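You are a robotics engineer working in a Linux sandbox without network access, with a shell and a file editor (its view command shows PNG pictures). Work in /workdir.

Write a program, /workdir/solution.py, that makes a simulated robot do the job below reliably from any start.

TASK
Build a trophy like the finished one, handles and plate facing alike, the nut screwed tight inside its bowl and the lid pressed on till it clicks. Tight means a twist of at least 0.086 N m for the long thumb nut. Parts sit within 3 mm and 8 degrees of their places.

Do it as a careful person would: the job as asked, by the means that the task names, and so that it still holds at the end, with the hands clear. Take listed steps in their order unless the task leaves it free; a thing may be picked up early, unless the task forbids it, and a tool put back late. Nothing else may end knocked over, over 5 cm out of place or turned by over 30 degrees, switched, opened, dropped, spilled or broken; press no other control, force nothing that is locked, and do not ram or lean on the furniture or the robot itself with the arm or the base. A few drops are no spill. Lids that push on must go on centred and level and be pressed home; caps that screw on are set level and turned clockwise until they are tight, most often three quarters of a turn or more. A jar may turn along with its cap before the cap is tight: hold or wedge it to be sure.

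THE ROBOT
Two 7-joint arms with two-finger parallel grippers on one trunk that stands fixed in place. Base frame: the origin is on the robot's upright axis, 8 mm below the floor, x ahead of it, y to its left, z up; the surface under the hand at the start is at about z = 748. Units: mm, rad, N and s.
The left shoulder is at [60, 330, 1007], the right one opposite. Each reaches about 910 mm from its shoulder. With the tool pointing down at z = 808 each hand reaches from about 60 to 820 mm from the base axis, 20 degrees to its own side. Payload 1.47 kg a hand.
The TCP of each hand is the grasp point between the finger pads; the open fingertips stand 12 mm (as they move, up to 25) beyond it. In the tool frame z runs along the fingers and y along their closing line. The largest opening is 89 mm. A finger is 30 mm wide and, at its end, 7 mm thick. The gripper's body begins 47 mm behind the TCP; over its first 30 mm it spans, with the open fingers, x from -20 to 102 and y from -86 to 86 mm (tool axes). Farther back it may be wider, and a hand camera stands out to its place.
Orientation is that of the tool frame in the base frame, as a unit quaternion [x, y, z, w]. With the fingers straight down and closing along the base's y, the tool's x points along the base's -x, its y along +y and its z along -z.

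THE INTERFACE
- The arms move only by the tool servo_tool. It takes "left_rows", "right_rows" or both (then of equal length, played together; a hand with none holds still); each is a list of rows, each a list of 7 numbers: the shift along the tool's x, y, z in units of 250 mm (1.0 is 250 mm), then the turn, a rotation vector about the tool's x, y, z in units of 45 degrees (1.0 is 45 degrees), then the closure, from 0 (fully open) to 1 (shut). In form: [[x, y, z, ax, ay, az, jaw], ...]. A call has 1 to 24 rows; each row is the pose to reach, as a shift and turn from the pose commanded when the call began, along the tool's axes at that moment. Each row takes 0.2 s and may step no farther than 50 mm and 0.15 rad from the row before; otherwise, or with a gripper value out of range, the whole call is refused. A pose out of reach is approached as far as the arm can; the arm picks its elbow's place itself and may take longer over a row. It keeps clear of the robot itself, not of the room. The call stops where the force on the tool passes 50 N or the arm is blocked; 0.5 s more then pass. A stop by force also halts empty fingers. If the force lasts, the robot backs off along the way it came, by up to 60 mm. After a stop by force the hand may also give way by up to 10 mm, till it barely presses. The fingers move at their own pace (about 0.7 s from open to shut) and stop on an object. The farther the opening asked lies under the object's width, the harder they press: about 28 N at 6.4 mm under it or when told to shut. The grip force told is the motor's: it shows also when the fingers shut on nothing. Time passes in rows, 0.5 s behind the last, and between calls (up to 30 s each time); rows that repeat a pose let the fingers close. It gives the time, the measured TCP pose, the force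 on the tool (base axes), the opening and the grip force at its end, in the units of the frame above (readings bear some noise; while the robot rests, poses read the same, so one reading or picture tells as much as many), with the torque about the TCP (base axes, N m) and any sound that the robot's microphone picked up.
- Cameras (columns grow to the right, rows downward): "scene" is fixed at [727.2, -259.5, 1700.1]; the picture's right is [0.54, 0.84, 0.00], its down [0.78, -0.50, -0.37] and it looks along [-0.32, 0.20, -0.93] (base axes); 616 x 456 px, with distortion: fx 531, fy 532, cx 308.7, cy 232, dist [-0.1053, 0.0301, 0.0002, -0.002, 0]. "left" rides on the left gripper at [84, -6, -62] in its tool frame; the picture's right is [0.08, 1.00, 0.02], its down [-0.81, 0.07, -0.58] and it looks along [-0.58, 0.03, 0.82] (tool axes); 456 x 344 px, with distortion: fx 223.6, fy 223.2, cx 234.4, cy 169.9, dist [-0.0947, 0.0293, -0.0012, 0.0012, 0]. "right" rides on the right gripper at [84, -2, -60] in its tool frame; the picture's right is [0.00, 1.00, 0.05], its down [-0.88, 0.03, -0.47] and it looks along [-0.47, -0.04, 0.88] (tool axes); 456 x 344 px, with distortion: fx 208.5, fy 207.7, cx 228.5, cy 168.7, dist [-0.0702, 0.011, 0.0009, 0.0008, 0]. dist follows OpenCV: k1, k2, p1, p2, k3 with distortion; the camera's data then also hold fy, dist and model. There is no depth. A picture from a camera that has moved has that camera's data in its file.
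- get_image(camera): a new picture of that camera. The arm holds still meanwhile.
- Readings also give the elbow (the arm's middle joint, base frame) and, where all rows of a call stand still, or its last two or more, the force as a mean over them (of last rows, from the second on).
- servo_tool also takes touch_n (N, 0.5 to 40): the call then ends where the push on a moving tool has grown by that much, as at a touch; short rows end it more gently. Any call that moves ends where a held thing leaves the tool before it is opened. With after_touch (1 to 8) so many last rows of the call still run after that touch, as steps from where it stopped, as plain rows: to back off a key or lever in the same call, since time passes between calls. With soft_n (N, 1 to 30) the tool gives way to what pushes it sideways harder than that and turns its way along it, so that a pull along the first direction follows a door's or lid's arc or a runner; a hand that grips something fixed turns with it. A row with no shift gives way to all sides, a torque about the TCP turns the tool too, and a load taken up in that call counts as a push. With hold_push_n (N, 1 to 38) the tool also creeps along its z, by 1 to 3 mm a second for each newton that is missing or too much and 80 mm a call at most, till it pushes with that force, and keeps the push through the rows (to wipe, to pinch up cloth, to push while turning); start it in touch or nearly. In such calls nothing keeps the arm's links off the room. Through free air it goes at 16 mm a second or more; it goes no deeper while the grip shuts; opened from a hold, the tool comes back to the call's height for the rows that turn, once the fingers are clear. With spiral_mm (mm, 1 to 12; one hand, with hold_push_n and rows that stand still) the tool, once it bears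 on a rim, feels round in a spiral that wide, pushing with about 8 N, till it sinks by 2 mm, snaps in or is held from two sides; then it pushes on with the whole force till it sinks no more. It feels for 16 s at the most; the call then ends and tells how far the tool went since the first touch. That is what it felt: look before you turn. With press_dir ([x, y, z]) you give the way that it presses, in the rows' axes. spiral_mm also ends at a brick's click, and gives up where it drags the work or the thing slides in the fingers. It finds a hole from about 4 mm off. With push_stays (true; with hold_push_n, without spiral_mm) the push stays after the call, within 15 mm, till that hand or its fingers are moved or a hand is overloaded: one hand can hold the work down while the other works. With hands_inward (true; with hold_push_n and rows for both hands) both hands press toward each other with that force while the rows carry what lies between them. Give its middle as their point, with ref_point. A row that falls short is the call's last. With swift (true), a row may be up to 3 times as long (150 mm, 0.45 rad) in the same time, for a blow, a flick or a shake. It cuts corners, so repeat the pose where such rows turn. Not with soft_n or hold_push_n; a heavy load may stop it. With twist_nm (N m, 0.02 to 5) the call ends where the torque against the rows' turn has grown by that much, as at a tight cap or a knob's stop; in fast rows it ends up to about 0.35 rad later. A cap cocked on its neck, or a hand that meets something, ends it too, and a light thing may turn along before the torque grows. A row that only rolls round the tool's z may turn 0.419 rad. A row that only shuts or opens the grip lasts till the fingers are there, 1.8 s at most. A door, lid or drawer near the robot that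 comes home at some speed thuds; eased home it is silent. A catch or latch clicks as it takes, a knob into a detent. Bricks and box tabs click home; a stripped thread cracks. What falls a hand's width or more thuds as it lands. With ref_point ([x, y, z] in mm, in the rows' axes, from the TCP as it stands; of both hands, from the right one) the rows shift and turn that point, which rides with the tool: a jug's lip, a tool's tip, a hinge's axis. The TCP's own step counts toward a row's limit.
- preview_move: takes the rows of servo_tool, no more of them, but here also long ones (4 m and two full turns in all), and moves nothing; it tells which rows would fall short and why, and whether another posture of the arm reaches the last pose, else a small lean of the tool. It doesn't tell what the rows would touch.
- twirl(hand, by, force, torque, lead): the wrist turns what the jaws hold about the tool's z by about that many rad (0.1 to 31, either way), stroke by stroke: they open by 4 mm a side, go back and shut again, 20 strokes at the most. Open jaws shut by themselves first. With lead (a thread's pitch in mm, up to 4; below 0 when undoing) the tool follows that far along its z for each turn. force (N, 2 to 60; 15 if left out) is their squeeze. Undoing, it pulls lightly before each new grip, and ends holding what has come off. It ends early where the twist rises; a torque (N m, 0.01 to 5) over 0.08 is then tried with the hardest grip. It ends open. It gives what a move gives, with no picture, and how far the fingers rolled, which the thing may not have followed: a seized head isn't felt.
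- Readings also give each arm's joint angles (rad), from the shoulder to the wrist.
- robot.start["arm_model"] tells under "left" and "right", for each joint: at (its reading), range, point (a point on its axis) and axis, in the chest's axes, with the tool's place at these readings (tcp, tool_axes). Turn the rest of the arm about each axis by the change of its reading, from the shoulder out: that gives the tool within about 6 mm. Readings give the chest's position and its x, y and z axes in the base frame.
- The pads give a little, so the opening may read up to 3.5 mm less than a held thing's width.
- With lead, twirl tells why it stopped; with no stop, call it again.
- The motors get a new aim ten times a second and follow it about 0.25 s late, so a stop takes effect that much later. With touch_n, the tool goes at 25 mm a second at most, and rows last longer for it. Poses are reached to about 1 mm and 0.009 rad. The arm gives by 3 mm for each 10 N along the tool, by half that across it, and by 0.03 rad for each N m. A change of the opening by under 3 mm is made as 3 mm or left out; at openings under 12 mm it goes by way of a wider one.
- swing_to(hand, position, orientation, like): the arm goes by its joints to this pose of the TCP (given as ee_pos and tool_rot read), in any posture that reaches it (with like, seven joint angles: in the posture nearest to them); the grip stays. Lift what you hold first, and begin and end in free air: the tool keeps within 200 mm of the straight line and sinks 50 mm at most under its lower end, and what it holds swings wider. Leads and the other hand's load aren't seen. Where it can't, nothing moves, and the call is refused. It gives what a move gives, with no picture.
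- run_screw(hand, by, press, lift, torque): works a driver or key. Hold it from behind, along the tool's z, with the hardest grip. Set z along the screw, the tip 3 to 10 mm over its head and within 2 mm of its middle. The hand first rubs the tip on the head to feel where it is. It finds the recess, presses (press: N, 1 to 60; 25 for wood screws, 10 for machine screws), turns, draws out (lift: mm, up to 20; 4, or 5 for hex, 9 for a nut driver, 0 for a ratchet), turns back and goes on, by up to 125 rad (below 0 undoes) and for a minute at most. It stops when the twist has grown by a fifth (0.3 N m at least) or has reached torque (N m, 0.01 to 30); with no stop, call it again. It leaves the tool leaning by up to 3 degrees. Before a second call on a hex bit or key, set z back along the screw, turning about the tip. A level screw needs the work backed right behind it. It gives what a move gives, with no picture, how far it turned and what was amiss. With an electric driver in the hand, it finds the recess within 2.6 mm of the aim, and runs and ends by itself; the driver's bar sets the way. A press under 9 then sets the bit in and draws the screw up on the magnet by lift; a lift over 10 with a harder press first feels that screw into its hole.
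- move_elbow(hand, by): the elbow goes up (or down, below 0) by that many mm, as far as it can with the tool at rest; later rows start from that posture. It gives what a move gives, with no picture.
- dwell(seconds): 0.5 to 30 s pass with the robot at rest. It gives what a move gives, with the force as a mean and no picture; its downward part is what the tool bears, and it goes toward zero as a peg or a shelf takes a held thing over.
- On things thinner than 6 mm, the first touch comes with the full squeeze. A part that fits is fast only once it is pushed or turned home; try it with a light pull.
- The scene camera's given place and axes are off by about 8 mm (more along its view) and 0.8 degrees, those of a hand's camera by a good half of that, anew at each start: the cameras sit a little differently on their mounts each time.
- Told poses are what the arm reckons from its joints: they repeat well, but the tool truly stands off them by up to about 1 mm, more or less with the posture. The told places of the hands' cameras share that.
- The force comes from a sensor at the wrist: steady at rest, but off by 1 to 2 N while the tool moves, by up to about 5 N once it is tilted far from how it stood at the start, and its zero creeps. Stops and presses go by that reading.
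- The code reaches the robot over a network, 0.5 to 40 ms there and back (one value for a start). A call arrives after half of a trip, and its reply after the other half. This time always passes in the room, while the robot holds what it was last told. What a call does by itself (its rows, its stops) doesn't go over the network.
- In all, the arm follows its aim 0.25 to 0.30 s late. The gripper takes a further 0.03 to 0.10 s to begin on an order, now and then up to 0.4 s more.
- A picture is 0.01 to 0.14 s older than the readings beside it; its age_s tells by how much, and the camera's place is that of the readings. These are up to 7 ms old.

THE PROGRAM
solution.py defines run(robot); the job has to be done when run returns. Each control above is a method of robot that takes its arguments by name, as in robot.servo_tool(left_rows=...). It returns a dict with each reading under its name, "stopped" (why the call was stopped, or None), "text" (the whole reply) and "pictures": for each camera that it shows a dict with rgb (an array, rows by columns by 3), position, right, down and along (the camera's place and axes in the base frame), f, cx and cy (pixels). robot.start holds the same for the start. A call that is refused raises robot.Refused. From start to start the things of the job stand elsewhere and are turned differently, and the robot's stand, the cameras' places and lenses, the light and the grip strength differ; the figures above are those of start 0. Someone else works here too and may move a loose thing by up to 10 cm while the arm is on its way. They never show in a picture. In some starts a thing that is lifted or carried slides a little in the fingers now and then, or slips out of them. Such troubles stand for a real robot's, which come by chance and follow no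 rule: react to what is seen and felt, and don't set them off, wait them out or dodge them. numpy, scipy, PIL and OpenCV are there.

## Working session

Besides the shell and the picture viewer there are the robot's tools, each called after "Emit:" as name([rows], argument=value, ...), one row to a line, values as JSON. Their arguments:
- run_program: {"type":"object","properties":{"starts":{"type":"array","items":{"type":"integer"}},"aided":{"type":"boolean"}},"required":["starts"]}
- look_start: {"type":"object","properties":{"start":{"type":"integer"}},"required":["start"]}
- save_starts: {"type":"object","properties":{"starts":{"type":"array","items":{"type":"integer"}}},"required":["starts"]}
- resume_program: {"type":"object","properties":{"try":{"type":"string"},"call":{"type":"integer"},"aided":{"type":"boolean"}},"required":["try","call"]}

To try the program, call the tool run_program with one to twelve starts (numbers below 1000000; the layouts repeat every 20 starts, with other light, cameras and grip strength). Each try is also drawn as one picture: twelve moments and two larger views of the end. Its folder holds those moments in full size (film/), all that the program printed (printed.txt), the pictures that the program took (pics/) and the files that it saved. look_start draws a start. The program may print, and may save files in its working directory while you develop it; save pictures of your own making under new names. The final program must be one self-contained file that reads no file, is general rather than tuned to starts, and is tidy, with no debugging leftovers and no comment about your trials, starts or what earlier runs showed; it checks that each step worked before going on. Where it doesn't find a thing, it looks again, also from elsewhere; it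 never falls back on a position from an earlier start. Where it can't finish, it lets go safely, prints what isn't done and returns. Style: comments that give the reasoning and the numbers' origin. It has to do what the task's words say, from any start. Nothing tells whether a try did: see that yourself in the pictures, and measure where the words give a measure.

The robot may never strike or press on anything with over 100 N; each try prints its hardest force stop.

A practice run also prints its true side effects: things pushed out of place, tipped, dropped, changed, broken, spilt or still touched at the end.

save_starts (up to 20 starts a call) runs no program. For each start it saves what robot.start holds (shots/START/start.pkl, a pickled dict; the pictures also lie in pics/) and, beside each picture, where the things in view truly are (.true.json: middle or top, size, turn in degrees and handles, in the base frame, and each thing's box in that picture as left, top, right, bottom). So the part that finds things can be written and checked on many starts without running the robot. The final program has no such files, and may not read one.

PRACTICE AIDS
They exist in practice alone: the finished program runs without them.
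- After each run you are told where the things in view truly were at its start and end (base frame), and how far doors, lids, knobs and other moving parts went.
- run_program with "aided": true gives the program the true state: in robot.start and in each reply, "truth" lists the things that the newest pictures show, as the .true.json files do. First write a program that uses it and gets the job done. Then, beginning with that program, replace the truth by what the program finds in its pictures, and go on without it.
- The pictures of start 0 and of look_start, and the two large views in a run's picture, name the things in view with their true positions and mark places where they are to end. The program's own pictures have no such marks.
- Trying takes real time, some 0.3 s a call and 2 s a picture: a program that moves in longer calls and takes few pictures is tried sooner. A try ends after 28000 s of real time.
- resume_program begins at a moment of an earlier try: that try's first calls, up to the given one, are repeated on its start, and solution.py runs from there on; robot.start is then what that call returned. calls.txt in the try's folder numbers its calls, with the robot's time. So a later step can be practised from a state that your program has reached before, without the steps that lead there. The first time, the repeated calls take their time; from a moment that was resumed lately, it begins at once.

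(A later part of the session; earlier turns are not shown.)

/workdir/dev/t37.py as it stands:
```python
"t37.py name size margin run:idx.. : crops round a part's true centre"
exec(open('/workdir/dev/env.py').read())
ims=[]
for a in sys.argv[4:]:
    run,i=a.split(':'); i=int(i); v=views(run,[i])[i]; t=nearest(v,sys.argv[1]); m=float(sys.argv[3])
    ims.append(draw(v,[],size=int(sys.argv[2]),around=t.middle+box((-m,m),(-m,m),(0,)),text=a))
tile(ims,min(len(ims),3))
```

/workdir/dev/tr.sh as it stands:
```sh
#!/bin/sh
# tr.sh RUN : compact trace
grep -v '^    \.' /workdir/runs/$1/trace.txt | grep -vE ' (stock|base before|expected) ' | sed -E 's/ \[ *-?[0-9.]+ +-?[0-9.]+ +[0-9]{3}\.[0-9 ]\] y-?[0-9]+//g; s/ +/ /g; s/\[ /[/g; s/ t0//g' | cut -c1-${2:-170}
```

```bash
cd /workdir; for r in runs/033_* runs/032_*; do echo "== $r"; sh dev/tr.sh $(basename $r) 140 | grep -A30 "MOVE <nut" | grep -E "in hand <nut|CAUGHT|spiral|sideways|seated|SETBACK|placed <nut" | head -8; done
```

```text
== runs/033_start134
395 #44 in hand <nut 0.81 E[0. -0.3 -0.3] t1> [-0.1 0.2 1. ]
402 #44 seated [-0.8 -0.4 0.5] True
405 #45 placed <nut 0.75 E[0.3 0.1 -0.2]>
595 #49 seated [0.7 0.1 1.3] True
== runs/033_start140
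496 #51 in hand <nut 0.77 E[0.2 0.1 -1.5] t3> [-0.1 -0.7 -2. ]
503 #51 seated [-0.1 0.4 3. ] True
514 #52 placed <nut 0.67 E[0.6 -0. -0.4]>
728 #56 seated [0.1 0.4 0.7] True
== runs/033_start145
500 #59 SETBACK the nut isn't where it was
575 #72 SETBACK it found no way there; nothing moved
620 #77 in hand <nut 0.53 E[-2.7 -1.1 -3. ] t6> [-0.3 -0.1 -5. ]
626 #77 seated [0.5 0.3 2.9] True
634 #78 placed <nut 0.14 E[-15.2 -11.9 5. ] t50>
639 #79 placed <nut 0.07 E[-13.7 -11.8 5. ] t50>
642 #80 placed <nut 0.07 E[-14.5 -12. -1. ] t50>
710 #93 placed <nut 0.05 E[-15. -11.6 5. ] t50>
== runs/033_start147
441 #49 in hand <nut 0.65 E[0.4 0.6 -0.1] t1> [-0. 0.1 0. ]
446 #49 seated [-0.2 -0.3 0. ] True
453 #50 placed <nut 0.81 E[-0.3 -0.4 -0.1]>
661 #54 CAUGHT 3.95 3.75
665 #54 sideways True [-0.1 -0.7 -0.3] [1. 0.5 -0.1]
666 #54 seated [0.6 -0.6 5.2] True
== runs/033_start148
424 #46 in hand <nut 0.76 E[0.5 1.3 -0.8]> [0. 0.8 0. ]
432 #46 CAUGHT 3.65 -0.95
433 #46 seated [-0.5 1.2 -1. ] True
441 #47 placed <nut 0.75 E[0.4 0.7 -0. ]>
638 #51 seated [-0.1 0.6 0.4] True
== runs/033_start149
465 #49 in hand <nut 0.68 E[0.3 0.9 0.2] t2> [0. 0.2 1. ]
471 #49 seated [0.1 -0.1 0.2] True
480 #50 placed <nut 0.78 E[-0.1 -0.1 0.2]>
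680 #54 seated [0.1 0.4 1.3] True
== runs/033_start151
399 #46 in hand <nut 0.67 E[-0.1 0.4 0.6]> [-0. 0.3 1. ]
405 #46 seated [-0. 0.9 0.3] True
412 #47 placed <nut 0.78 E[-0.3 -0.4 0.1]>
614 #51 seated [0.1 0.1 1. ] True
== runs/033_start153
551 #62 in hand <nut 0.63 E[-0.6 -1.1 0.8]> [-0.4 -0.7 3. ]
557 #62 seated [-1. -1.2 1.3] True
565 #63 placed <nut 0.83 E[-0.5 -0.2 -0.2]>
764 #67 seated [0.3 -0.7 0.2] True
== runs/033_start154
431 #46 in hand <nut 0.76 E[0. 0.5 -0. ]> [-0. -0.4 -2. ]
438 #46 seated [-0.1 -0. 0.5] True
442 #47 placed <nut 0.78 E[-0.3 0.3 -0.1]>
641 #51 seated [0.1 -0.4 0.3] True
== runs/033_start157
410 #46 in hand <nut 0.76 E[0.3 -0. -0.2]> [-0.1 0.2 -1. ]
416 #46 seated [-0.1 -0.4 0.4] True
427 #47 placed <nut 0.69 E[0.2 -0.2 -0.2]>
632 #51 seated [0.2 -0.2 0.7] True
== runs/033_start159
474 #50 in hand <nut 0.66 E[0.7 1.1 1.3] t1> [-0.2 -0.3 1. ]
482 #50 CAUGHT 7.62 1.72
483 #50 seated [-0.4 0.6 1.7] True
491 #51 placed <nut 0.77 E[-0.3 -0.6 -0.1]>
682 #55 seated [0.1 0.4 0. ] True
== runs/032_start120
477 #49 in hand <nut 0.68 E[-0.2 0.8 -1.1] t1> [0. 0.1 -4. ]
482 #49 CAUGHT 4.55
486 #49 sideways False [-4.4 0.4 0.6] [-0.3 1.5 0.7]
505 #49 spiral [3.6 5.9 -0.2]
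506 #49 seated [3.1 5.9 -0.4] True
517 #50 placed <nut 0.08 E[-4.4 -5.3 -0.8]>
524 #51 placed <nut 0.62 E[0.4 -0.3 -0.8]>
741 #56 seated [-0.3 0.3 0.8] True
== runs/032_start121
461 #50 in hand <nut 0.57 E[-0.4 0.6 -2.1]> [-0. 0.1 -2. ]
468 #50 seated [0.3 0.4 -2.1] True
478 #51 placed <nut 0.77 E[-0.4 -0.5 -0.3]>
688 #56 seated [0.5 -0.2 1.6] True
== runs/032_start122
446 #47 in hand <nut 0.71 E[-1. -0.1 -2.4]> [-0.1 0. -2. ]
453 #47 seated [-0.9 0.7 -1.7] True
462 #48 placed <nut 0.79 E[0. -0.8 -0.5]>
676 #53 seated [-0.3 0.3 0.7] True
== runs/032_start123
420 #46 in hand <nut 0.64 E[-1. 0.2 -0.1] t1> [0.2 -0.3 0.9]
427 #46 seated [0.3 1.5 1. ] True
434 #47 placed <nut 0.81 E[-0.4 -0.8 -0.8]>
634 #52 seated [0.3 0. 0.5] True
== runs/032_start124
548 #62 in hand <nut 0.84 E[-0.5 -1. -0.6]> [-0.2 0.2 -2. ]
554 #62 seated [-0.4 -0.4 -1.3] True
565 #63 placed <nut 0.79 E[-0.8 -0.4 0.3]>
774 #68 seated [0.6 -0.2 0.3] True
== runs/032_start126
424 #46 in hand <nut 0.77 E[0.4 -0.6 1.1] t1> [0.1 0.1 -0. ]
430 #46 seated [0.3 -0.5 0.2] True
434 #47 placed <nut 0.79 E[0.5 0.6 1. ]>
635 #52 seated [0.1 -0.2 0.5] True
== runs/032_start130
438 #46 in hand <nut 0.71 E[0.5 0.3 2.1]> [0.1 -0.6 2. ]
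443 #46 CAUGHT 5.50
446 #46 sideways True [1.7 -0.2 0.2] [-1.6 -0.2 -0.4]
450 #46 seated [-1.1 -0.7 1.4] True
459 #47 placed <nut 0.81 E[0.8 -0.5 0.5]>
669 #52 seated [0.8 0.9 2.6] True
== runs/032_start132
448 #48 in hand <nut 0.76 E[0.3 -0.4 0.5]> [0.6 0.8 -0. ]
453 #48 seated [-0.3 -0.4 0.8] True
462 #49 placed <nut 0.79 E[-0.3 0. -0.3]>
668 #54 seated [0.1 -0.1 1.6] True
== runs/032_start134
394 #44 in hand <nut 0.73 E[0.1 0.5 -0. ] t1> [0.1 0.4 -0. ]
399 #44 CAUGHT 4.76
402 #44 sideways False [-4.6 0. -0.2] [-0.1 0.2 -0.1]
420 #44 spiral [5.5 -5.5 0.5]
421 #44 seated [5. -5.8 0.2] True
424 #45 in hand <nut 0.54 t1 E[-0.3 -0.3 -0.1] t3> [0.1 -0.2 1. ]
424 #45 SETBACK the base isn't where it was
448 #46 SETBACK the base isn't where it was
== runs/032_start135
432 #46 in hand <nut 0.75 E[-1.8 0.6 0.2]> [-0.5 0.5 0.1]
438 #46 seated [-0.6 0.8 -0.7] True
446 #47 placed <nut 0.82 E[-1.5 0.7 0.4]>
650 #52 seated [-0.5 0.1 1.1] True
== runs/032_start136
436 #48 in hand <nut 0.68 E[-0.2 0.7 1.4]> [-0. 0.1 1. ]
442 #48 seated [-0.1 0.9 1.1] True
451 #49 placed <nut 0.82 E[-0.4 -0.8 -0.3]>
662 #54 seated [0.1 -0.1 0.8] True
== runs/032_start138
494 #53 in hand <nut 0.61 E[-0.6 -0.6 -1.1]> [-0.2 0.3 0.1]
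498 #53 seated [-0.5 -0.7 2.5] True
508 #54 placed <nut 0.83 E[0.4 0.2 0.2]>
719 #59 seated [0.4 0. -0.3] True
```

```bash
cd /workdir; export OMP_NUM_THREADS=1 OPENBLAS_NUM_THREADS=1; python3 dev/t37.py nut 420 45 033_start145:55 033_start145:56 033_start145:57 033_start145:58 033_start145:75 033_start145:76; cat dev/env.py; grep -n "nut" dev/p1_geom.py dev/p5_plan.py dev/p3_find.py dev/p2_vision.py
```

```text
import sys,pickle,time,glob,os,json
_d='/workdir/dev/'
for _f in sorted(glob.glob(_d+'p[0-9]_*.py'))+[_d+'trace.py']: exec(compile(open(_f).read(),_f,'exec'))
np.set_printoptions(suppress=True,precision=2,linewidth=200)
class FakeArm: pass
NAMES={'marble trophy base':'base','trophy plate':'plate','trophy plinth':'plinth','trophy collar':'collar','trophy column':'column','trophy stem':'stem','trophy bowl':'bowl','long thumb nut':'nut','star lid':'lid','finished trophy':'finished trophy','red trophy parts tray':'red tray','blue trophy parts tray':'blue tray'}
def truth_thing(t):
    n=NAMES[t['name']]; T=pose(t['centre'])@turn(Z*rad(t['yaw']))
    if t['tilt']>45: T=T@turn(Y*np.pi/2)
    return Thing(n,T@pose(-SHAPES[n].middle))
def load(run):
    S=pickle.load(open(run+'/shots.pkl','rb')); arms={}; truth={}
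    for s in S:
        for t in s.get('truth') or []:
            if t['name'] in NAMES: truth.setdefault((t['name'],round(t['centre'][1]/50) if 'collar' in t['name'] else 0),truth_thing(t))
        h=s['cam']
        if h=='scene': continue
        if h not in arms:
            a=arms[h]=FakeArm(); a.name=h; a.told_mount=inv(s['T'][h])@told_pose(s['pic']); a.mount=a.told_mount.copy()
        s['v']=View(s['pic'],arms[h],s['width'][h])
    return S,arms,list(truth.values())
def tile(ims,cols,name='/workdir/view/s.png'):
    h=max(i.shape[0] for i in ims); w=max(i.shape[1] for i in ims)
    ims=[cv2.copyMakeBorder(i,0,h-i.shape[0],0,w-i.shape[1],0) for i in ims]
    while len(ims)%cols: ims.append(ims[0]*0)
    cv2.imwrite(name,np.vstack([np.hstack(ims[i:i+cols]) for i in range(0,len(ims),cols)]))
def draw(v,things,size=None,around=None,sc=2,mask=None,text='',gamma=1):
    im=v.rgb[:,:,::-1].copy(); o=np.zeros(2); out=(int(im.shape[1]*sc),int(im.shape[0]*sc))
    if around is not None:
        p=v.project(around); c=(p.min(0)+p.max(0))/2; r=(p.max(0)-p.min(0)).max()/2+6; sc=size/2/r; o=c-r; out=(size,size)
    im=cv2.warpAffine(im,np.array([[sc,0,-o[0]*sc],[0,sc,-o[1]*sc]]),out,flags=cv2.INTER_CUBIC)
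    im=(255*(im/255.)**gamma).astype(np.uint8)
    for t in things:
        for p in v.outline(t.looks,t.pose,[x for x in things if x is not t],mask)[1]:
            cv2.circle(im,tuple(np.int32((p-o)*sc*8)),8,(0,255,0),-1,cv2.LINE_AA,3)
    cv2.putText(im,text,(3,14),0,.5,(255,255,0),1)
    return im
def true_cal(S,arms,truth,names=('base','plinth','column','collar','bowl','plate'),verbose=False):
    "mounts from the true places"
    T=[t for t in truth if t.name in names]
    for h,a in arms.items():
        V=[s['v'] for s in S if s['cam']==h and s['tag']=='cal']
        if not V: continue
        for reach in (6,5,4,3,2,2,1.5):
            A=[];B=[]
            for v in V:
                for t in T:
                    p,g,o,l=evidence(v,t.shape,t.pose,reach); A.append(-twist_terms(p,g,v.camera)); B.append(o)
            A=np.vstack(A);B=np.concatenate(B); x=np.linalg.solve(A.T@A+np.diag(1/np.square([4]*3+[.01]*3)),A.T@B)
            a.mount=a.mount@pose(x[:3])@turn(x[3:])
        D=inv(a.told_mount)@a.mount
        if verbose: print(h,D[:3,3],np.degrees(turn_of(D)))
def finger_views():
    V=[]
    for p,t,m in pickle.load(open('/workdir/dev/fingers.pkl','rb')):
        a=FakeArm(); a.told_mount,a.mount=t,m; v=View(p,a,88.8); v.tool=np.eye(4); V.append(v)
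    return V
def load_cal(r,like=None):
    S,arms,truth=load(r); D=pickle.load(open('/workdir/dev/true_mounts.pkl','rb'))[like or r]
    for h,a in arms.items(): a.mount=a.told_mount@D[h]
    return S,arms,truth
def views(run,idx=None):
    S=pickle.load(open(f'/workdir/runs/{run}/views.pkl','rb')); V={}
    for i in (range(len(S)) if idx is None else idx):
        s=S[i]; a=FakeArm(); a.hand=s['cam']; l=[x for x in S if x['cam']==s['cam']][-1]; a.told_mount,a.mount,a.wood=s['told'],(s if i>11 else l)['mount'],l['wood']
        v=V[i]=View(dict(s['pic'],rgb=cv2.imdecode(s['pic']['rgb'],1)),a,s['width']); v.raw=s['truth']; v.truth=[truth_thing(t) for t in s['truth'] if t['name'] in NAMES]
    return V
def nearest(v,name): return min([t for t in v.truth if t.name==name],key=lambda t:norm(t.middle-v.tool[:3,3]),default=None)
import re
def marks(run,tag): return [(int(m[1]),m[2]) for m in re.finditer(r'#(\d+) '+tag+r' <(\w+)',open(f'/workdir/runs/{run}/trace.txt').read())]
def builder_of(run,first=0,cache=True):
    "a Builder with the bench from a run's first survey"
    k=int(run.split('start')[1])%20
    class R: start=pickle.load(open(f'/workdir/shots/{k}/start.pkl','rb'))
    B=Builder(R); S=pickle.load(open(f'/workdir/runs/{run}/views.pkl','rb'))[first:first+12]; F=[];V=[]
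    _DEV['truth']=[t for s in S for t in s['truth']]
    for a in B.arms:
        P=[dict(s['pic'],rgb=cv2.imdecode(s['pic']['rgb'],1)) for s in S if s['cam']==a.hand]
        a.told_mount=a.mount=[s for s in S if s['cam']==a.hand][0]['told']
        V+=[View(p,a,OPEN) for p in P]; F.append(View(dict(P[0],rgb=np.uint8(np.mean([p['rgb'] for p in P],0))),a,OPEN))
    B.bench=Bench(F,V); B.views=V
    return B
def true_builder(k):
    sys.path.insert(0,'/workdir/dev'); from layouts import layout
    class R: start=pickle.load(open(f'/workdir/shots/{k}/start.pkl','rb'))
    B=Builder(R); T=[truth_thing(t) for t in layout(k) if t['name'] in NAMES]
    b=B.bench=Bench.__new__(Bench); b.base=[t for t in T if t.name=='base'][0]; b.table=b.base.pose[2,3]
    b.trays=sorted([t for t in T if 'tray' in t.name],key=lambda t:t.name)[::-1]; b.keep_out=[Thing('keep-out',pose([*t.middle[:2],b.table])) for t in T if 'fini' in t.name]
    b.parts=[t for t in T if t.name in DISTINCT]; b.settle(b.trays+b.parts); b.clutter=np.zeros((0,3)); b.felt=[]
    return B
dev/p1_geom.py:1:"""Builds the trophy: plate, plinth, collar, column, collar, stem, bowl, nut, lid.
dev/p1_geom.py:198:    "nut": Shape([revolved([(8, 0), (8, 40)], 20)], spacing=2),
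dev/p1_geom.py:203:# The finished trophy from the bottom up, with the height of each part's foot. The nut
dev/p1_geom.py:206:         ("bowl", 126), ("nut", 137), ("lid", 156.5)]
dev/p1_geom.py:209:SHAPES["finished trophy"] = Shape([piece + height * Z for name, height in STACK[1:] if name != "nut"
dev/p1_geom.py:214:# A lying nut's flanks mirror the table. What shows is the band within 45 degrees of its top.
dev/p1_geom.py:221:FALLEN = {"nut": [90 * Y], "column": [90 * Y], "stem": [104 * Y, 180 * Y],
dev/p1_geom.py:290:        return NUT_GLEAM if self.name == "nut" and self.pose[2, 0] < -0.9 else self.shape
dev/p5_plan.py:5:# the nut by what stands out of the bowl, and the lid by its star.
dev/p5_plan.py:7:         "stem": (21, 11), "bowl": (58, 20), "nut": (16, 27), "lid": (7, 35), "base": (6, 129)}
dev/p5_plan.py:10:SIDE_GRIPS = {"nut": (16, (28, 11, -6)), "column": (31.5, (28, 14)), "stem": (24, (23,)),
dev/p5_plan.py:64:    if part.name in ("nut", "column", "plate"):
dev/p5_plan.py:147:    goal; or None. A part is better stood up there, except for the slender nut. One that is
dev/p5_plan.py:151:        leans.insert(part.name != "nut", part.pose)
dev/p3_find.py:5:DISTINCT = ["bowl", "lid", "plinth", "column", "collar", "stem", "plate", "nut"]
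dev/p3_find.py:60:    """How much the foot of a nut that lies at this pose varies from left to right: over 0.13
dev/p3_find.py:61:    for the dark bore, under 0.08 for the closed end. It is where the nut's gleam stops."""
dev/p3_find.py:172:        others, rests = self.others(), resting_poses(name, fell_at is not None or name == "nut")
dev/p2_vision.py:234:         "nut": ((-0.05, -0.45), (0.7, 1.5)),
```

View /workdir/view/s.png

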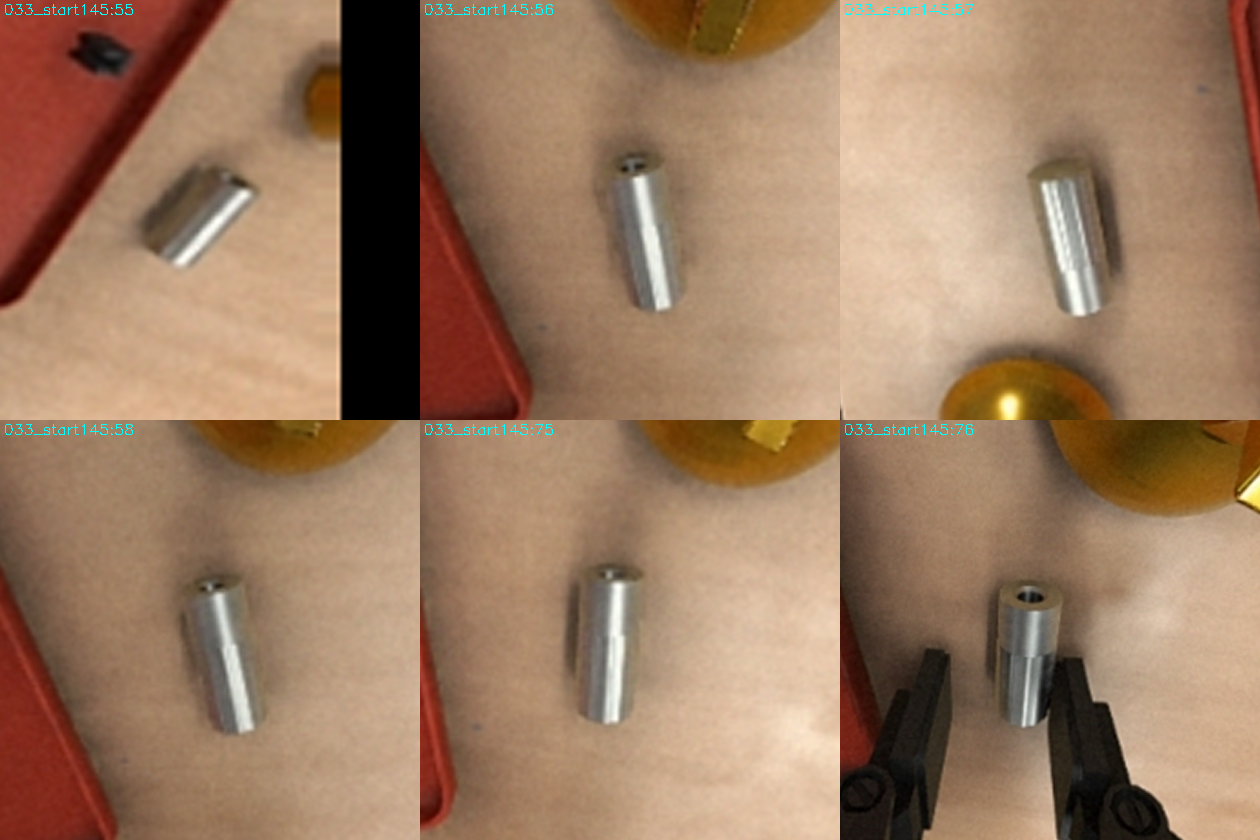

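```bash
cd /workdir; cat dev/p2_vision.py; sed -n 195,320p dev/p1_geom.py
```

```text
# ---------------------------------------------------------------------- pictures

class View:
    """One picture. A hand's camera sits at the tool's pose times the arm's mount."""

    def __init__(self, picture, arm, width):
        self.arm, self.width = arm, width
        self.tool = told_pose(picture) @ inv(arm.told_mount)
        # cx and cy count from the picture's corner, OpenCV from the first pixel's middle.
        lens = np.array([[picture["f"], 0, picture["cx"] - 0.5],
                         [0, picture.get("fy", picture["f"]), picture["cy"] - 0.5], [0, 0, 1]])
        # Undoing the distortion spreads the picture, so it gets a margin of 20 pixels.
        self.lens = lens + np.outer((20, 20, 0), Z)
        rows, columns = picture["rgb"].shape[:2]
        u, v = cv2.initUndistortRectifyMap(lens, np.array(picture.get("dist", [0.0] * 5)), None,
                                           self.lens, (columns + 40, rows + 40), cv2.CV_32F)
        self.rgb = cv2.remap(picture["rgb"], u, v, cv2.INTER_CUBIC, None, cv2.BORDER_REPLICATE)
        # Slopes of the logarithm don't depend on exposure; the offset tames dark grain.
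        level = np.log(self.rgb.astype(np.float32) + np.float32(0.3 * self.rgb.mean()))
        level = cv2.GaussianBlur(level, (0, 0), 0.6)
        self.slopes = [cv2.Sobel(level, -1, dx, 1 - dx, scale=1 / 8) for dx in (1, 0)]
        self.framed = (u > 2) & (u < columns - 3) & (v > 2) & (v < rows - 3)
        self.framed[[0, -1]] = self.framed[:, [0, -1]] = False
        hand = finger_pieces(width) + [PALM]
        self.open = self.framed & ~self.silhouette(hand, self.tool, 3)     # shows the room

    @property
    def camera(self):
        return self.tool @ self.arm.mount

    @property
    def matrix(self):
        return self.lens @ inv(self.camera)[:3]

    def project(self, points):
        rays = moved(self.matrix, points)
        return rays[..., :2] / np.maximum(rays[..., 2:], 1.0)

    def silhouette(self, pieces, at, grown=0):
        mask = np.zeros(self.rgb.shape[:2], np.uint8)
        for piece in pieces:
            pixels = np.clip(self.project(moved(at, piece)), -3000, 3000)
            cv2.fillConvexPoly(mask, cv2.convexHull(np.int32(pixels * 8 + 0.5)), 1, shift=3)
        kernel = cv2.getStructuringElement(cv2.MORPH_ELLIPSE, (2 * abs(grown) + 1,) * 2)
        return (cv2.dilate if grown > 0 else cv2.erode)(mask, kernel) > 0

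    def outline(self, shape, at, others=(), mask=None):
        """What shows of a shape's outline: its points, their pixels, the normals in the
        picture, the pixels along those per mm of shift, and each stretch's length."""
        eye = self.camera[:3, 3]
        points, stretch = shape.outline(moved(inv(at), eye))
        points, stretch = moved(at, points), stretch @ at[:3, :3].T
        across = unit(np.cross(stretch, points - eye))
        pixels, ahead, aside = self.project(np.array([points, points + stretch, points + across]))
        normals = unit((ahead - pixels)[:, ::-1] * (1, -1))
        gain = across * ((aside - pixels) * normals).sum(1, keepdims=True)
        lengths = norm(ahead - pixels, axis=1)
        seen = lookup(self.open if mask is None else mask, pixels) & (lengths > 0.2)
        for other in others:
            if seen.any() and self.may_hide(other, points[seen]):
                back = inv(other.pose)
                seen[seen] = ~other.shape.hides(moved(back, points[seen]), moved(back, eye))
        return points[seen], pixels[seen], normals[seen], gain[seen], lengths[seen]

    def may_hide(self, thing, points):
        eye = self.camera[:3, 3]
        passing = norm(np.cross(unit(points - eye), thing.middle - eye), axis=1)
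        return passing.min() < thing.shape.radius

    def nearest_edges(self, pixels, normals, reach):
        """Along each normal: the offset of the likeliest edge, and its clarity (0 to 1)."""
        steps = np.arange(-reach - 0.5, reach + 0.6, 0.5)
        lines = np.float32(pixels[:, None] + steps[:, None] * normals[:, None])
        dx, dy = (cv2.remap(slope, lines, None, cv2.INTER_CUBIC) for slope in self.slopes)
        nx, ny = normals.T[:, :, None, None]
        across, along = norm(dx * nx + dy * ny, axis=2), norm(dx * ny - dy * nx, axis=2)
        before, here, after = across[:, :-2], across[:, 1:-1], across[:, 2:]
        clear = clarity(here, along[:, 1:-1]) * (here >= before) * (here > after)
        merit = clear * here ** 0.3 * np.exp(-(steps[1:-1] / reach) ** 2 * 1.5)
        best = np.arange(len(pixels)), merit.argmax(1)
        bend = np.minimum((before + after - 2 * here)[best], -1e-6)
        between = np.clip((before - after)[best] / (4 * bend), -0.25, 0.25)
        return steps[1:-1][best[1]] + between, clear[best]

    def edge_maps(self):
        """For 8 directions of the normal: the clarity of edges nearby, from 0 to 100."""
        maps = []
        for angle in np.arange(8) * np.pi / 8:
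            across, along = (norm(self.slopes[0] * np.float32(np.cos(a))
                                  + self.slopes[1] * np.float32(np.sin(a)), axis=2)
                             for a in (angle, angle + np.pi / 2))
            maps.append(cv2.GaussianBlur(100 * clarity(across, along), (0, 0), 0.7))
        return np.uint8(maps)

    def uncovered(self, things):
        """Where the picture shows the room, but none of these things."""
        pieces = [moved(thing.pose, piece) for thing in things for piece in thing.shape.pieces]
        return self.open & ~self.silhouette(pieces, pose(), 2)

    def scan(self, shape, at, shifts, weights):
        """For each shift of a shape: the tallies of outline on an edge and in view."""
        points, _, normals, gain, lengths = self.outline(shape, at, mask=np.ones((1, 1), bool))
        ends = np.cumsum(lengths)
        picked = np.searchsorted(ends, (np.arange(48) + 0.5) / 48 * ends[-1])
        directions = np.rint(heading(normals[picked].T) * 8 / np.pi).astype(np.int32) % 8
        rays = (np.float32(moved(self.matrix, points[picked]).T)[:, :, None]
                + np.float32(self.matrix[:, :3] @ shifts.T)[:, None])
        rows, columns = weights.shape
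        u, v = (np.int32(np.clip(ray / np.maximum(rays[2], 1) + 0.5, 0, size - 1))
                for ray, size in zip(rays, (columns, rows)))
        pixels = v * columns + u
        seen = np.float32(weights.take(pixels))
        clear = self.edge_maps.take(pixels + directions[:, None] * weights.size) * seen / 100
        return tally_terms(gain[picked]) * np.float32(ends[-1] / 48) @ np.float32([clear, seen > 0])


def told_pose(picture):
    axes = np.array([picture["right"], picture["down"], picture["along"]]).T
    return pose(picture["position"], Rotation.from_matrix(axes).as_matrix())


def lookup(image, pixels):
    """The image at the pixels, or at its border for those beyond it."""
    limit = image.shape[1] - 1, image.shape[0] - 1
    index = np.clip(pixels + 0.5, 0, limit).astype(int)
    return image[index[..., 1], index[..., 0]]


def clarity(across, along):
    """0 for grain and for edges over 27 degrees off the expected way, up to 1 for clear ones."""
    strength = np.maximum(across - 2 * along, 0) ** 2
    return strength / (strength + 0.02 ** 2)


def tally_terms(gain):
    """A tally sums an outline's length, and the same by the way that it faces."""
    doubled = 2 * heading(gain.T)
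    return np.float32([np.ones(len(gain)), np.cos(doubled), np.sin(doubled)])


def worth(tally):
    """The length of an outline that faces all ways. Parallel lines alone are worth nothing,
    since every pencil and table edge has them."""
    return np.sqrt(np.maximum(tally[0] ** 2 - tally[1] ** 2 - tally[2] ** 2, 0))


# How far a fit may expect a pose to be off: shifts (mm), then turns (rad), in base axes.
RESTING = (20, 20, 0.01, 1e-4, 1e-4, 0.5)
UPRIGHT = (20, 20, 5, 1e-4, 1e-4, 0.5)
PROPPED = (20, 20, 10, 0.3, 0.3, 0.5)
SEATED = (1, 1, 0.01, 1e-4, 1e-4, 0.1)
KNOWN = (0.15, 0.15, 0.01, 1e-4, 1e-4, 0.003)
HELD = (3, 0.1, 0.1, 1e-4, 0.003, 0.01)        # with y along the jaws' closing line


def evidence(view, shape, at, reach, others=(), mask=None):
    """Weighted equations for the shift of a shape's outline points, and the tallies of
    outline (pixels) that lies on an edge and that shows at all."""
    points, pixels, normals, gain, lengths = view.outline(shape, at, others, mask)
    if len(points) < 5:
        return np.zeros((0, 3)), np.zeros((0, 3)), np.zeros(0), np.zeros((2, 3))
    zoom = max(1, np.median(norm(gain, axis=1)) / 1.7)   # close up, the shapes' own errors show
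    offsets, clear = view.nearest_edges(pixels, normals, round(reach * zoom))
    weights = np.sqrt(lengths * clear / (1 + (offsets / (0.3 * reach * zoom)) ** 2)) / zoom
    matched = lengths * clear / (1 + (offsets / (1.2 * zoom)) ** 4)
    tallies = [matched, lengths] @ tally_terms(gain).T
    return points, gain * weights[:, None], offsets * weights, tallies


def twist_terms(points, gain, frame):
    """The equations' terms for a shift and a turn along the axes of a frame."""
    return np.hstack([gain @ frame[:3, :3], np.cross(points - frame[:3, 3], gain) @ frame[:3, :3]])


def nudged(at, frame, step):
    return frame @ pose(step[:3]) @ turn(step[3:]) @ inv(frame) @ at


def fit(thing, views, give=RESTING, reaches=(4, 3, 2, 2), others=(), axes=np.eye(3)):
    """Moves a thing until its outline lies on the pictures' edges; returns it."""
    stiffness, total = 1 / np.square(give), np.zeros(6)
    for reach in reaches:
        frame = pose(thing.middle, axes)
        points, gain, offsets, tallies = zip(*(
            evidence(view, thing.looks, thing.pose, reach, others) for view in views))
        terms = twist_terms(np.vstack(points), np.vstack(gain), frame)
        step = np.linalg.solve(terms.T @ terms + np.diag(stiffness),
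                               terms.T @ np.concatenate(offsets) - stiffness * total)
        if thing.name not in PERIOD:                 # a round thing's spin doesn't show
            axis = thing.pose[:3, 2] @ axes
            step[3:] -= axis * (axis @ step[3:])
        thing.pose, total = nudged(thing.pose, frame, step), total + step
        matched, shown = sum(tallies)
        thing.share = matched[0] / (shown[0] + 10)   # a few pixels alone prove nothing
        thing.support = worth(matched) / (worth(shown) + 10)
    return thing


def fit_turned(name, at, views, give, others):
    """The fit of an upright thing at a place, however it may be turned there. The gleam on
    a thin handle gives false fits to both sides, so neighbouring turns vote together."""
    turns = [at @ turn(angle * Z) for angle in np.arange(0, PERIOD.get(name, 0.01), rad(1.5))]
    supports = [fit(Thing(name, turned), views, give, (2,), others).support for turned in turns]
    best = gaussian_filter1d(supports, 2, mode="wrap").argmax()
    return fit(Thing(name, turns[best]), views, give, (3, 2, 2), others)


def seeing(views, point, count):
    """The nearest views that show a point."""
    showing = [view for view in views if lookup(view.open, view.project(point))]
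    return sorted(showing, key=lambda view: norm(view.camera[:3, 3] - point))[:count]


def colours(view, points):
    """The logarithm of the colour at points, relative to the table's wood; NaN if hidden."""
    pixels = view.project(points)
    colour = np.log(lookup(view.rgb, pixels) + 8.0) - view.arm.wood
    return np.where(lookup(view.open, pixels)[..., None], colour, np.nan)


def lightness(view, points):
    return np.nan_to_num(colours(view, points)).mean(-1)


def typical(samples):
    """The median of what isn't NaN; NaN where nothing was seen."""
    return np.ma.median(np.ma.masked_invalid(samples), 0).filled(np.nan)


# The least and the most blueness (blue over green) and lightness, as colours() counts
# them, with room to spare for glare.
TINTS = {"plinth": ((-0.15, -3), (0.7, 0.1)), "column": ((0.4, -2), (2.5, 0.5)),
         "nut": ((-0.05, -0.45), (0.7, 1.5)),
         **dict.fromkeys(("plate", "collar", "stem", "bowl", "lid"), ((-3, -3), (0.0, 1.5)))}


def likeness(thing, views):
    """The support of the outline, lessened where the colour inside it is wrong."""
    inside = (thing.corners + thing.middle) / 2
    _, green, blue = np.nan_to_num(typical(np.vstack([colours(view, inside) for view in views])))
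    tint = np.array([blue - green, green])
    return thing.support / (1 + 4 * norm(tint - np.clip(tint, *TINTS.get(thing.name, (-3, 3)))))


def search(name, views, spots, rests, others=(), give=RESTING, shape=None):
    """The 25 likeliest poses of a thing that rests on one of the spots, the best first."""
    # Edges where other things stand count half: they may well be theirs.
    weights = {view: np.float32(0.5) * view.open * (1 + np.uint8(view.uncovered(others)))
               for view in views}
    scores, ways = np.zeros(len(spots)), np.zeros(len(spots), int)
    tiles = (spots - spots.min(0, initial=1e4))[:, :2] // 160 @ (1000, 1)
    for tile in np.unique(tiles):                 # an outline hardly changes within a tile
        members = np.flatnonzero(tiles == tile)
        centre = spots[members].mean(0)
        nearest = seeing(views, centre, 12)
        for way, rest in enumerate(rests if nearest else ()):
            thing = Thing(name, pose(centre) @ rest, shape)
            matched, shown = map(worth, sum(
                view.scan(thing.looks, thing.pose, spots[members] - centre, weights[view])
                for view in nearest))
            score = matched / (shown + 0.2 * shown.max() + 20)
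            better = score > scores[members]
            scores[members[better]], ways[members[better]] = score[better], way
    found = []
    while len(found) < 25 and scores.any():
        best = scores.argmax()
        scores[norm((spots - spots[best])[:, :2], axis=1) < 7] = 0
        thing = Thing(name, pose(spots[best]) @ rests[ways[best]], shape)
        nearest = seeing(views, spots[best], 8)
        if nearest:
            thing.support = likeness(fit(thing, nearest, give, others=others), nearest)
            thing.support *= min(len(nearest), 3) / min(len(views), 3)   # one view may deceive
            found.append(thing)
    return sorted(found, key=lambda thing: -thing.support)


                   revolved([(7.5, 18.5), (12.1, 24)])], [(HOLE, 24, 1), (HOLE, 0, -1)]),
    "bowl": Shape([revolved([(11, 0), (17, 5), (23, 12), (27, 21), (29, 36)])]
                  + mirrored(HANDLE), [(26.5, 36, 1), (HOLE, 0, -1)]),
    "nut": Shape([revolved([(8, 0), (8, 40)], 20)], spacing=2),
    "lid": Shape([revolved([(25.5, 0), (25.5, 5)]),
                  revolved([(28.7, 5), (25.5, 12), (18.5, 20), (7, 28)])] + star(17.5, 8, 43.5, 7)),
}

# The finished trophy from the bottom up, with the height of each part's foot. The nut
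# bears on the bowl's 11 mm floor, and the lid's 5 mm spigot goes down inside the bowl.
STACK = [("plinth", 30), ("collar", 44), ("column", 52), ("collar", 94), ("stem", 102),
         ("bowl", 126), ("nut", 137), ("lid", 156.5)]
PLACES = [("plate", pose(SLOT))] + [(name, pose(ROD + height * Z)) for name, height in STACK]
# The finished trophy is known by its round parts, and kept clear of however it is turned.
SHAPES["finished trophy"] = Shape([piece + height * Z for name, height in STACK[1:] if name != "nut"
                                   for piece in SHAPES[name].pieces if len(piece) > 16], spacing=4)
SHAPES["keep-out"] = Shape([revolved([(83, 0), (83, 30), (66, 62)]),
                            revolved([(46, 0), (46, 165), (18, 220)])])

# A lying nut's flanks mirror the table. What shows is the band within 45 degrees of its top.
NUT_GLEAM = Shape([revolved([(5.8, 0.3), (5.8, 39.7)], 16) - 2.3 * X], spacing=2)

# The turn about its own z after which a thing has the same outline; the rest are round.
PERIOD = {"base": 2 * np.pi, "plinth": np.pi / 2,
          **dict.fromkeys(("red tray", "blue tray", "holder", "plate", "bowl", "lid"), np.pi)}
# How things lie when they don't stand upright, as turns in degrees; 61 is against a peg.
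FALLEN = {"nut": [90 * Y], "column": [90 * Y], "stem": [104 * Y, 180 * Y],
          "plate": [90 * X, 61 * X], "lid": [115 * X]}


def grounded(shape, lean):
    """A shape's pose when it is turned like lean and rests with its middle over the origin."""
    leaning = pose(axes=lean[:3, :3]) @ pose(-shape.middle)
    return pose(-moved(leaning, shape.corners)[:, 2].min() * Z) @ leaning


def resting_poses(name, fallen=False):
    """The ways that a thing can rest at the origin, with their ends about 4 mm apart."""
    poses = []
    for lean in [0 * X] + (FALLEN.get(name, []) if fallen else []):
        rest = grounded(SHAPES[name], turn(rad(lean)))
        period = 2 * np.pi if 0 < norm(lean) < 180 else PERIOD.get(name, 0)
        count = 1 + int(period * norm(moved(rest, SHAPES[name].corners)[:, :2], axis=1).max() / 4)
        poses += [turn(k * period / count * Z) @ rest for k in range(count)]
    return poses


OPEN = 89.0
PALM = box((-25, 25), (-45, 45), (-77, -47))


def fingertip(width):
    """How far the tips stand beyond the TCP: they swing on 55 mm links, 12 mm when open."""
    return np.sqrt(55 ** 2 - (width / 2 - 9) ** 2) - 30.0


def finger_pieces(width):
    """Both fingers from the tips back, and the links that they swing on."""
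    y, z = width / 2, fingertip(width)
    return mirrored([
        box((-15, 15), (y, y + 7), (z - 24, z)),
        box((-15, 15), (y, y + 11), (z - 40, z - 24)),
        np.vstack([box((-14, 14), (y + 3, y + 18), (z - 38,)),
                   box((-14, 14), (y + 3, y + 38), (z - 58, z - 68))]),
        np.vstack([box((-18, 18), (y + 3, y + 38), (z - 60,)), box((-18, 18), (12, 46), (-91,))]),
    ], Y)


class OpenFingers:
    """The silhouette of the open fingers as the hand's own camera sees it."""

    @staticmethod
    def outline(_eye):
        corners = OPEN / 2 * Y + [(-15, 0.4, -24), (-15, 0.4, 11), (11, 0.4, 11), (14, 2.5, 11),
                                  (14, 8.2, 11), (14, 8.2, -4), (14, 9.2, -6), (14, 9.2, -28)]
        ends = np.array(mirrored([np.vstack([
            np.linspace(a, b, round(norm(b - a)), endpoint=False)
            for a, b in zip(corners, corners[1:])])], Y))
        return np.vstack(ends[:, 1:] + ends[:, :-1]) / 2, np.vstack(np.diff(ends, axis=1))


class Thing:
    """A shape at a pose in the base frame. After a fit, share is how much of its outline
    lies on edges; support is the same, with no credit for lines that all run one way."""

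    def __init__(self, name, at, shape=None):
        self.name, self.shape, self.pose = name, shape or SHAPES[name], at
        self.share = self.support = 0.0

    def half_turn(self, axis):
        """Half a turn about one of its own axes through its middle."""
        return pose(self.shape.middle) @ turn(np.pi * axis) @ pose(-self.shape.middle)

    @property
    def looks(self):
        return NUT_GLEAM if self.name == "nut" and self.pose[2, 0] < -0.9 else self.shape

    @property
    def upright(self):
        return self.pose[2, 2] > 0.9

    @property
    def middle(self):
        return moved(self.pose, self.shape.middle)

    @property
    def corners(self):
        return moved(self.pose, self.shape.corners)

    def distance(self, points):
        return self.shape.distance(moved(inv(self.pose), points))
```

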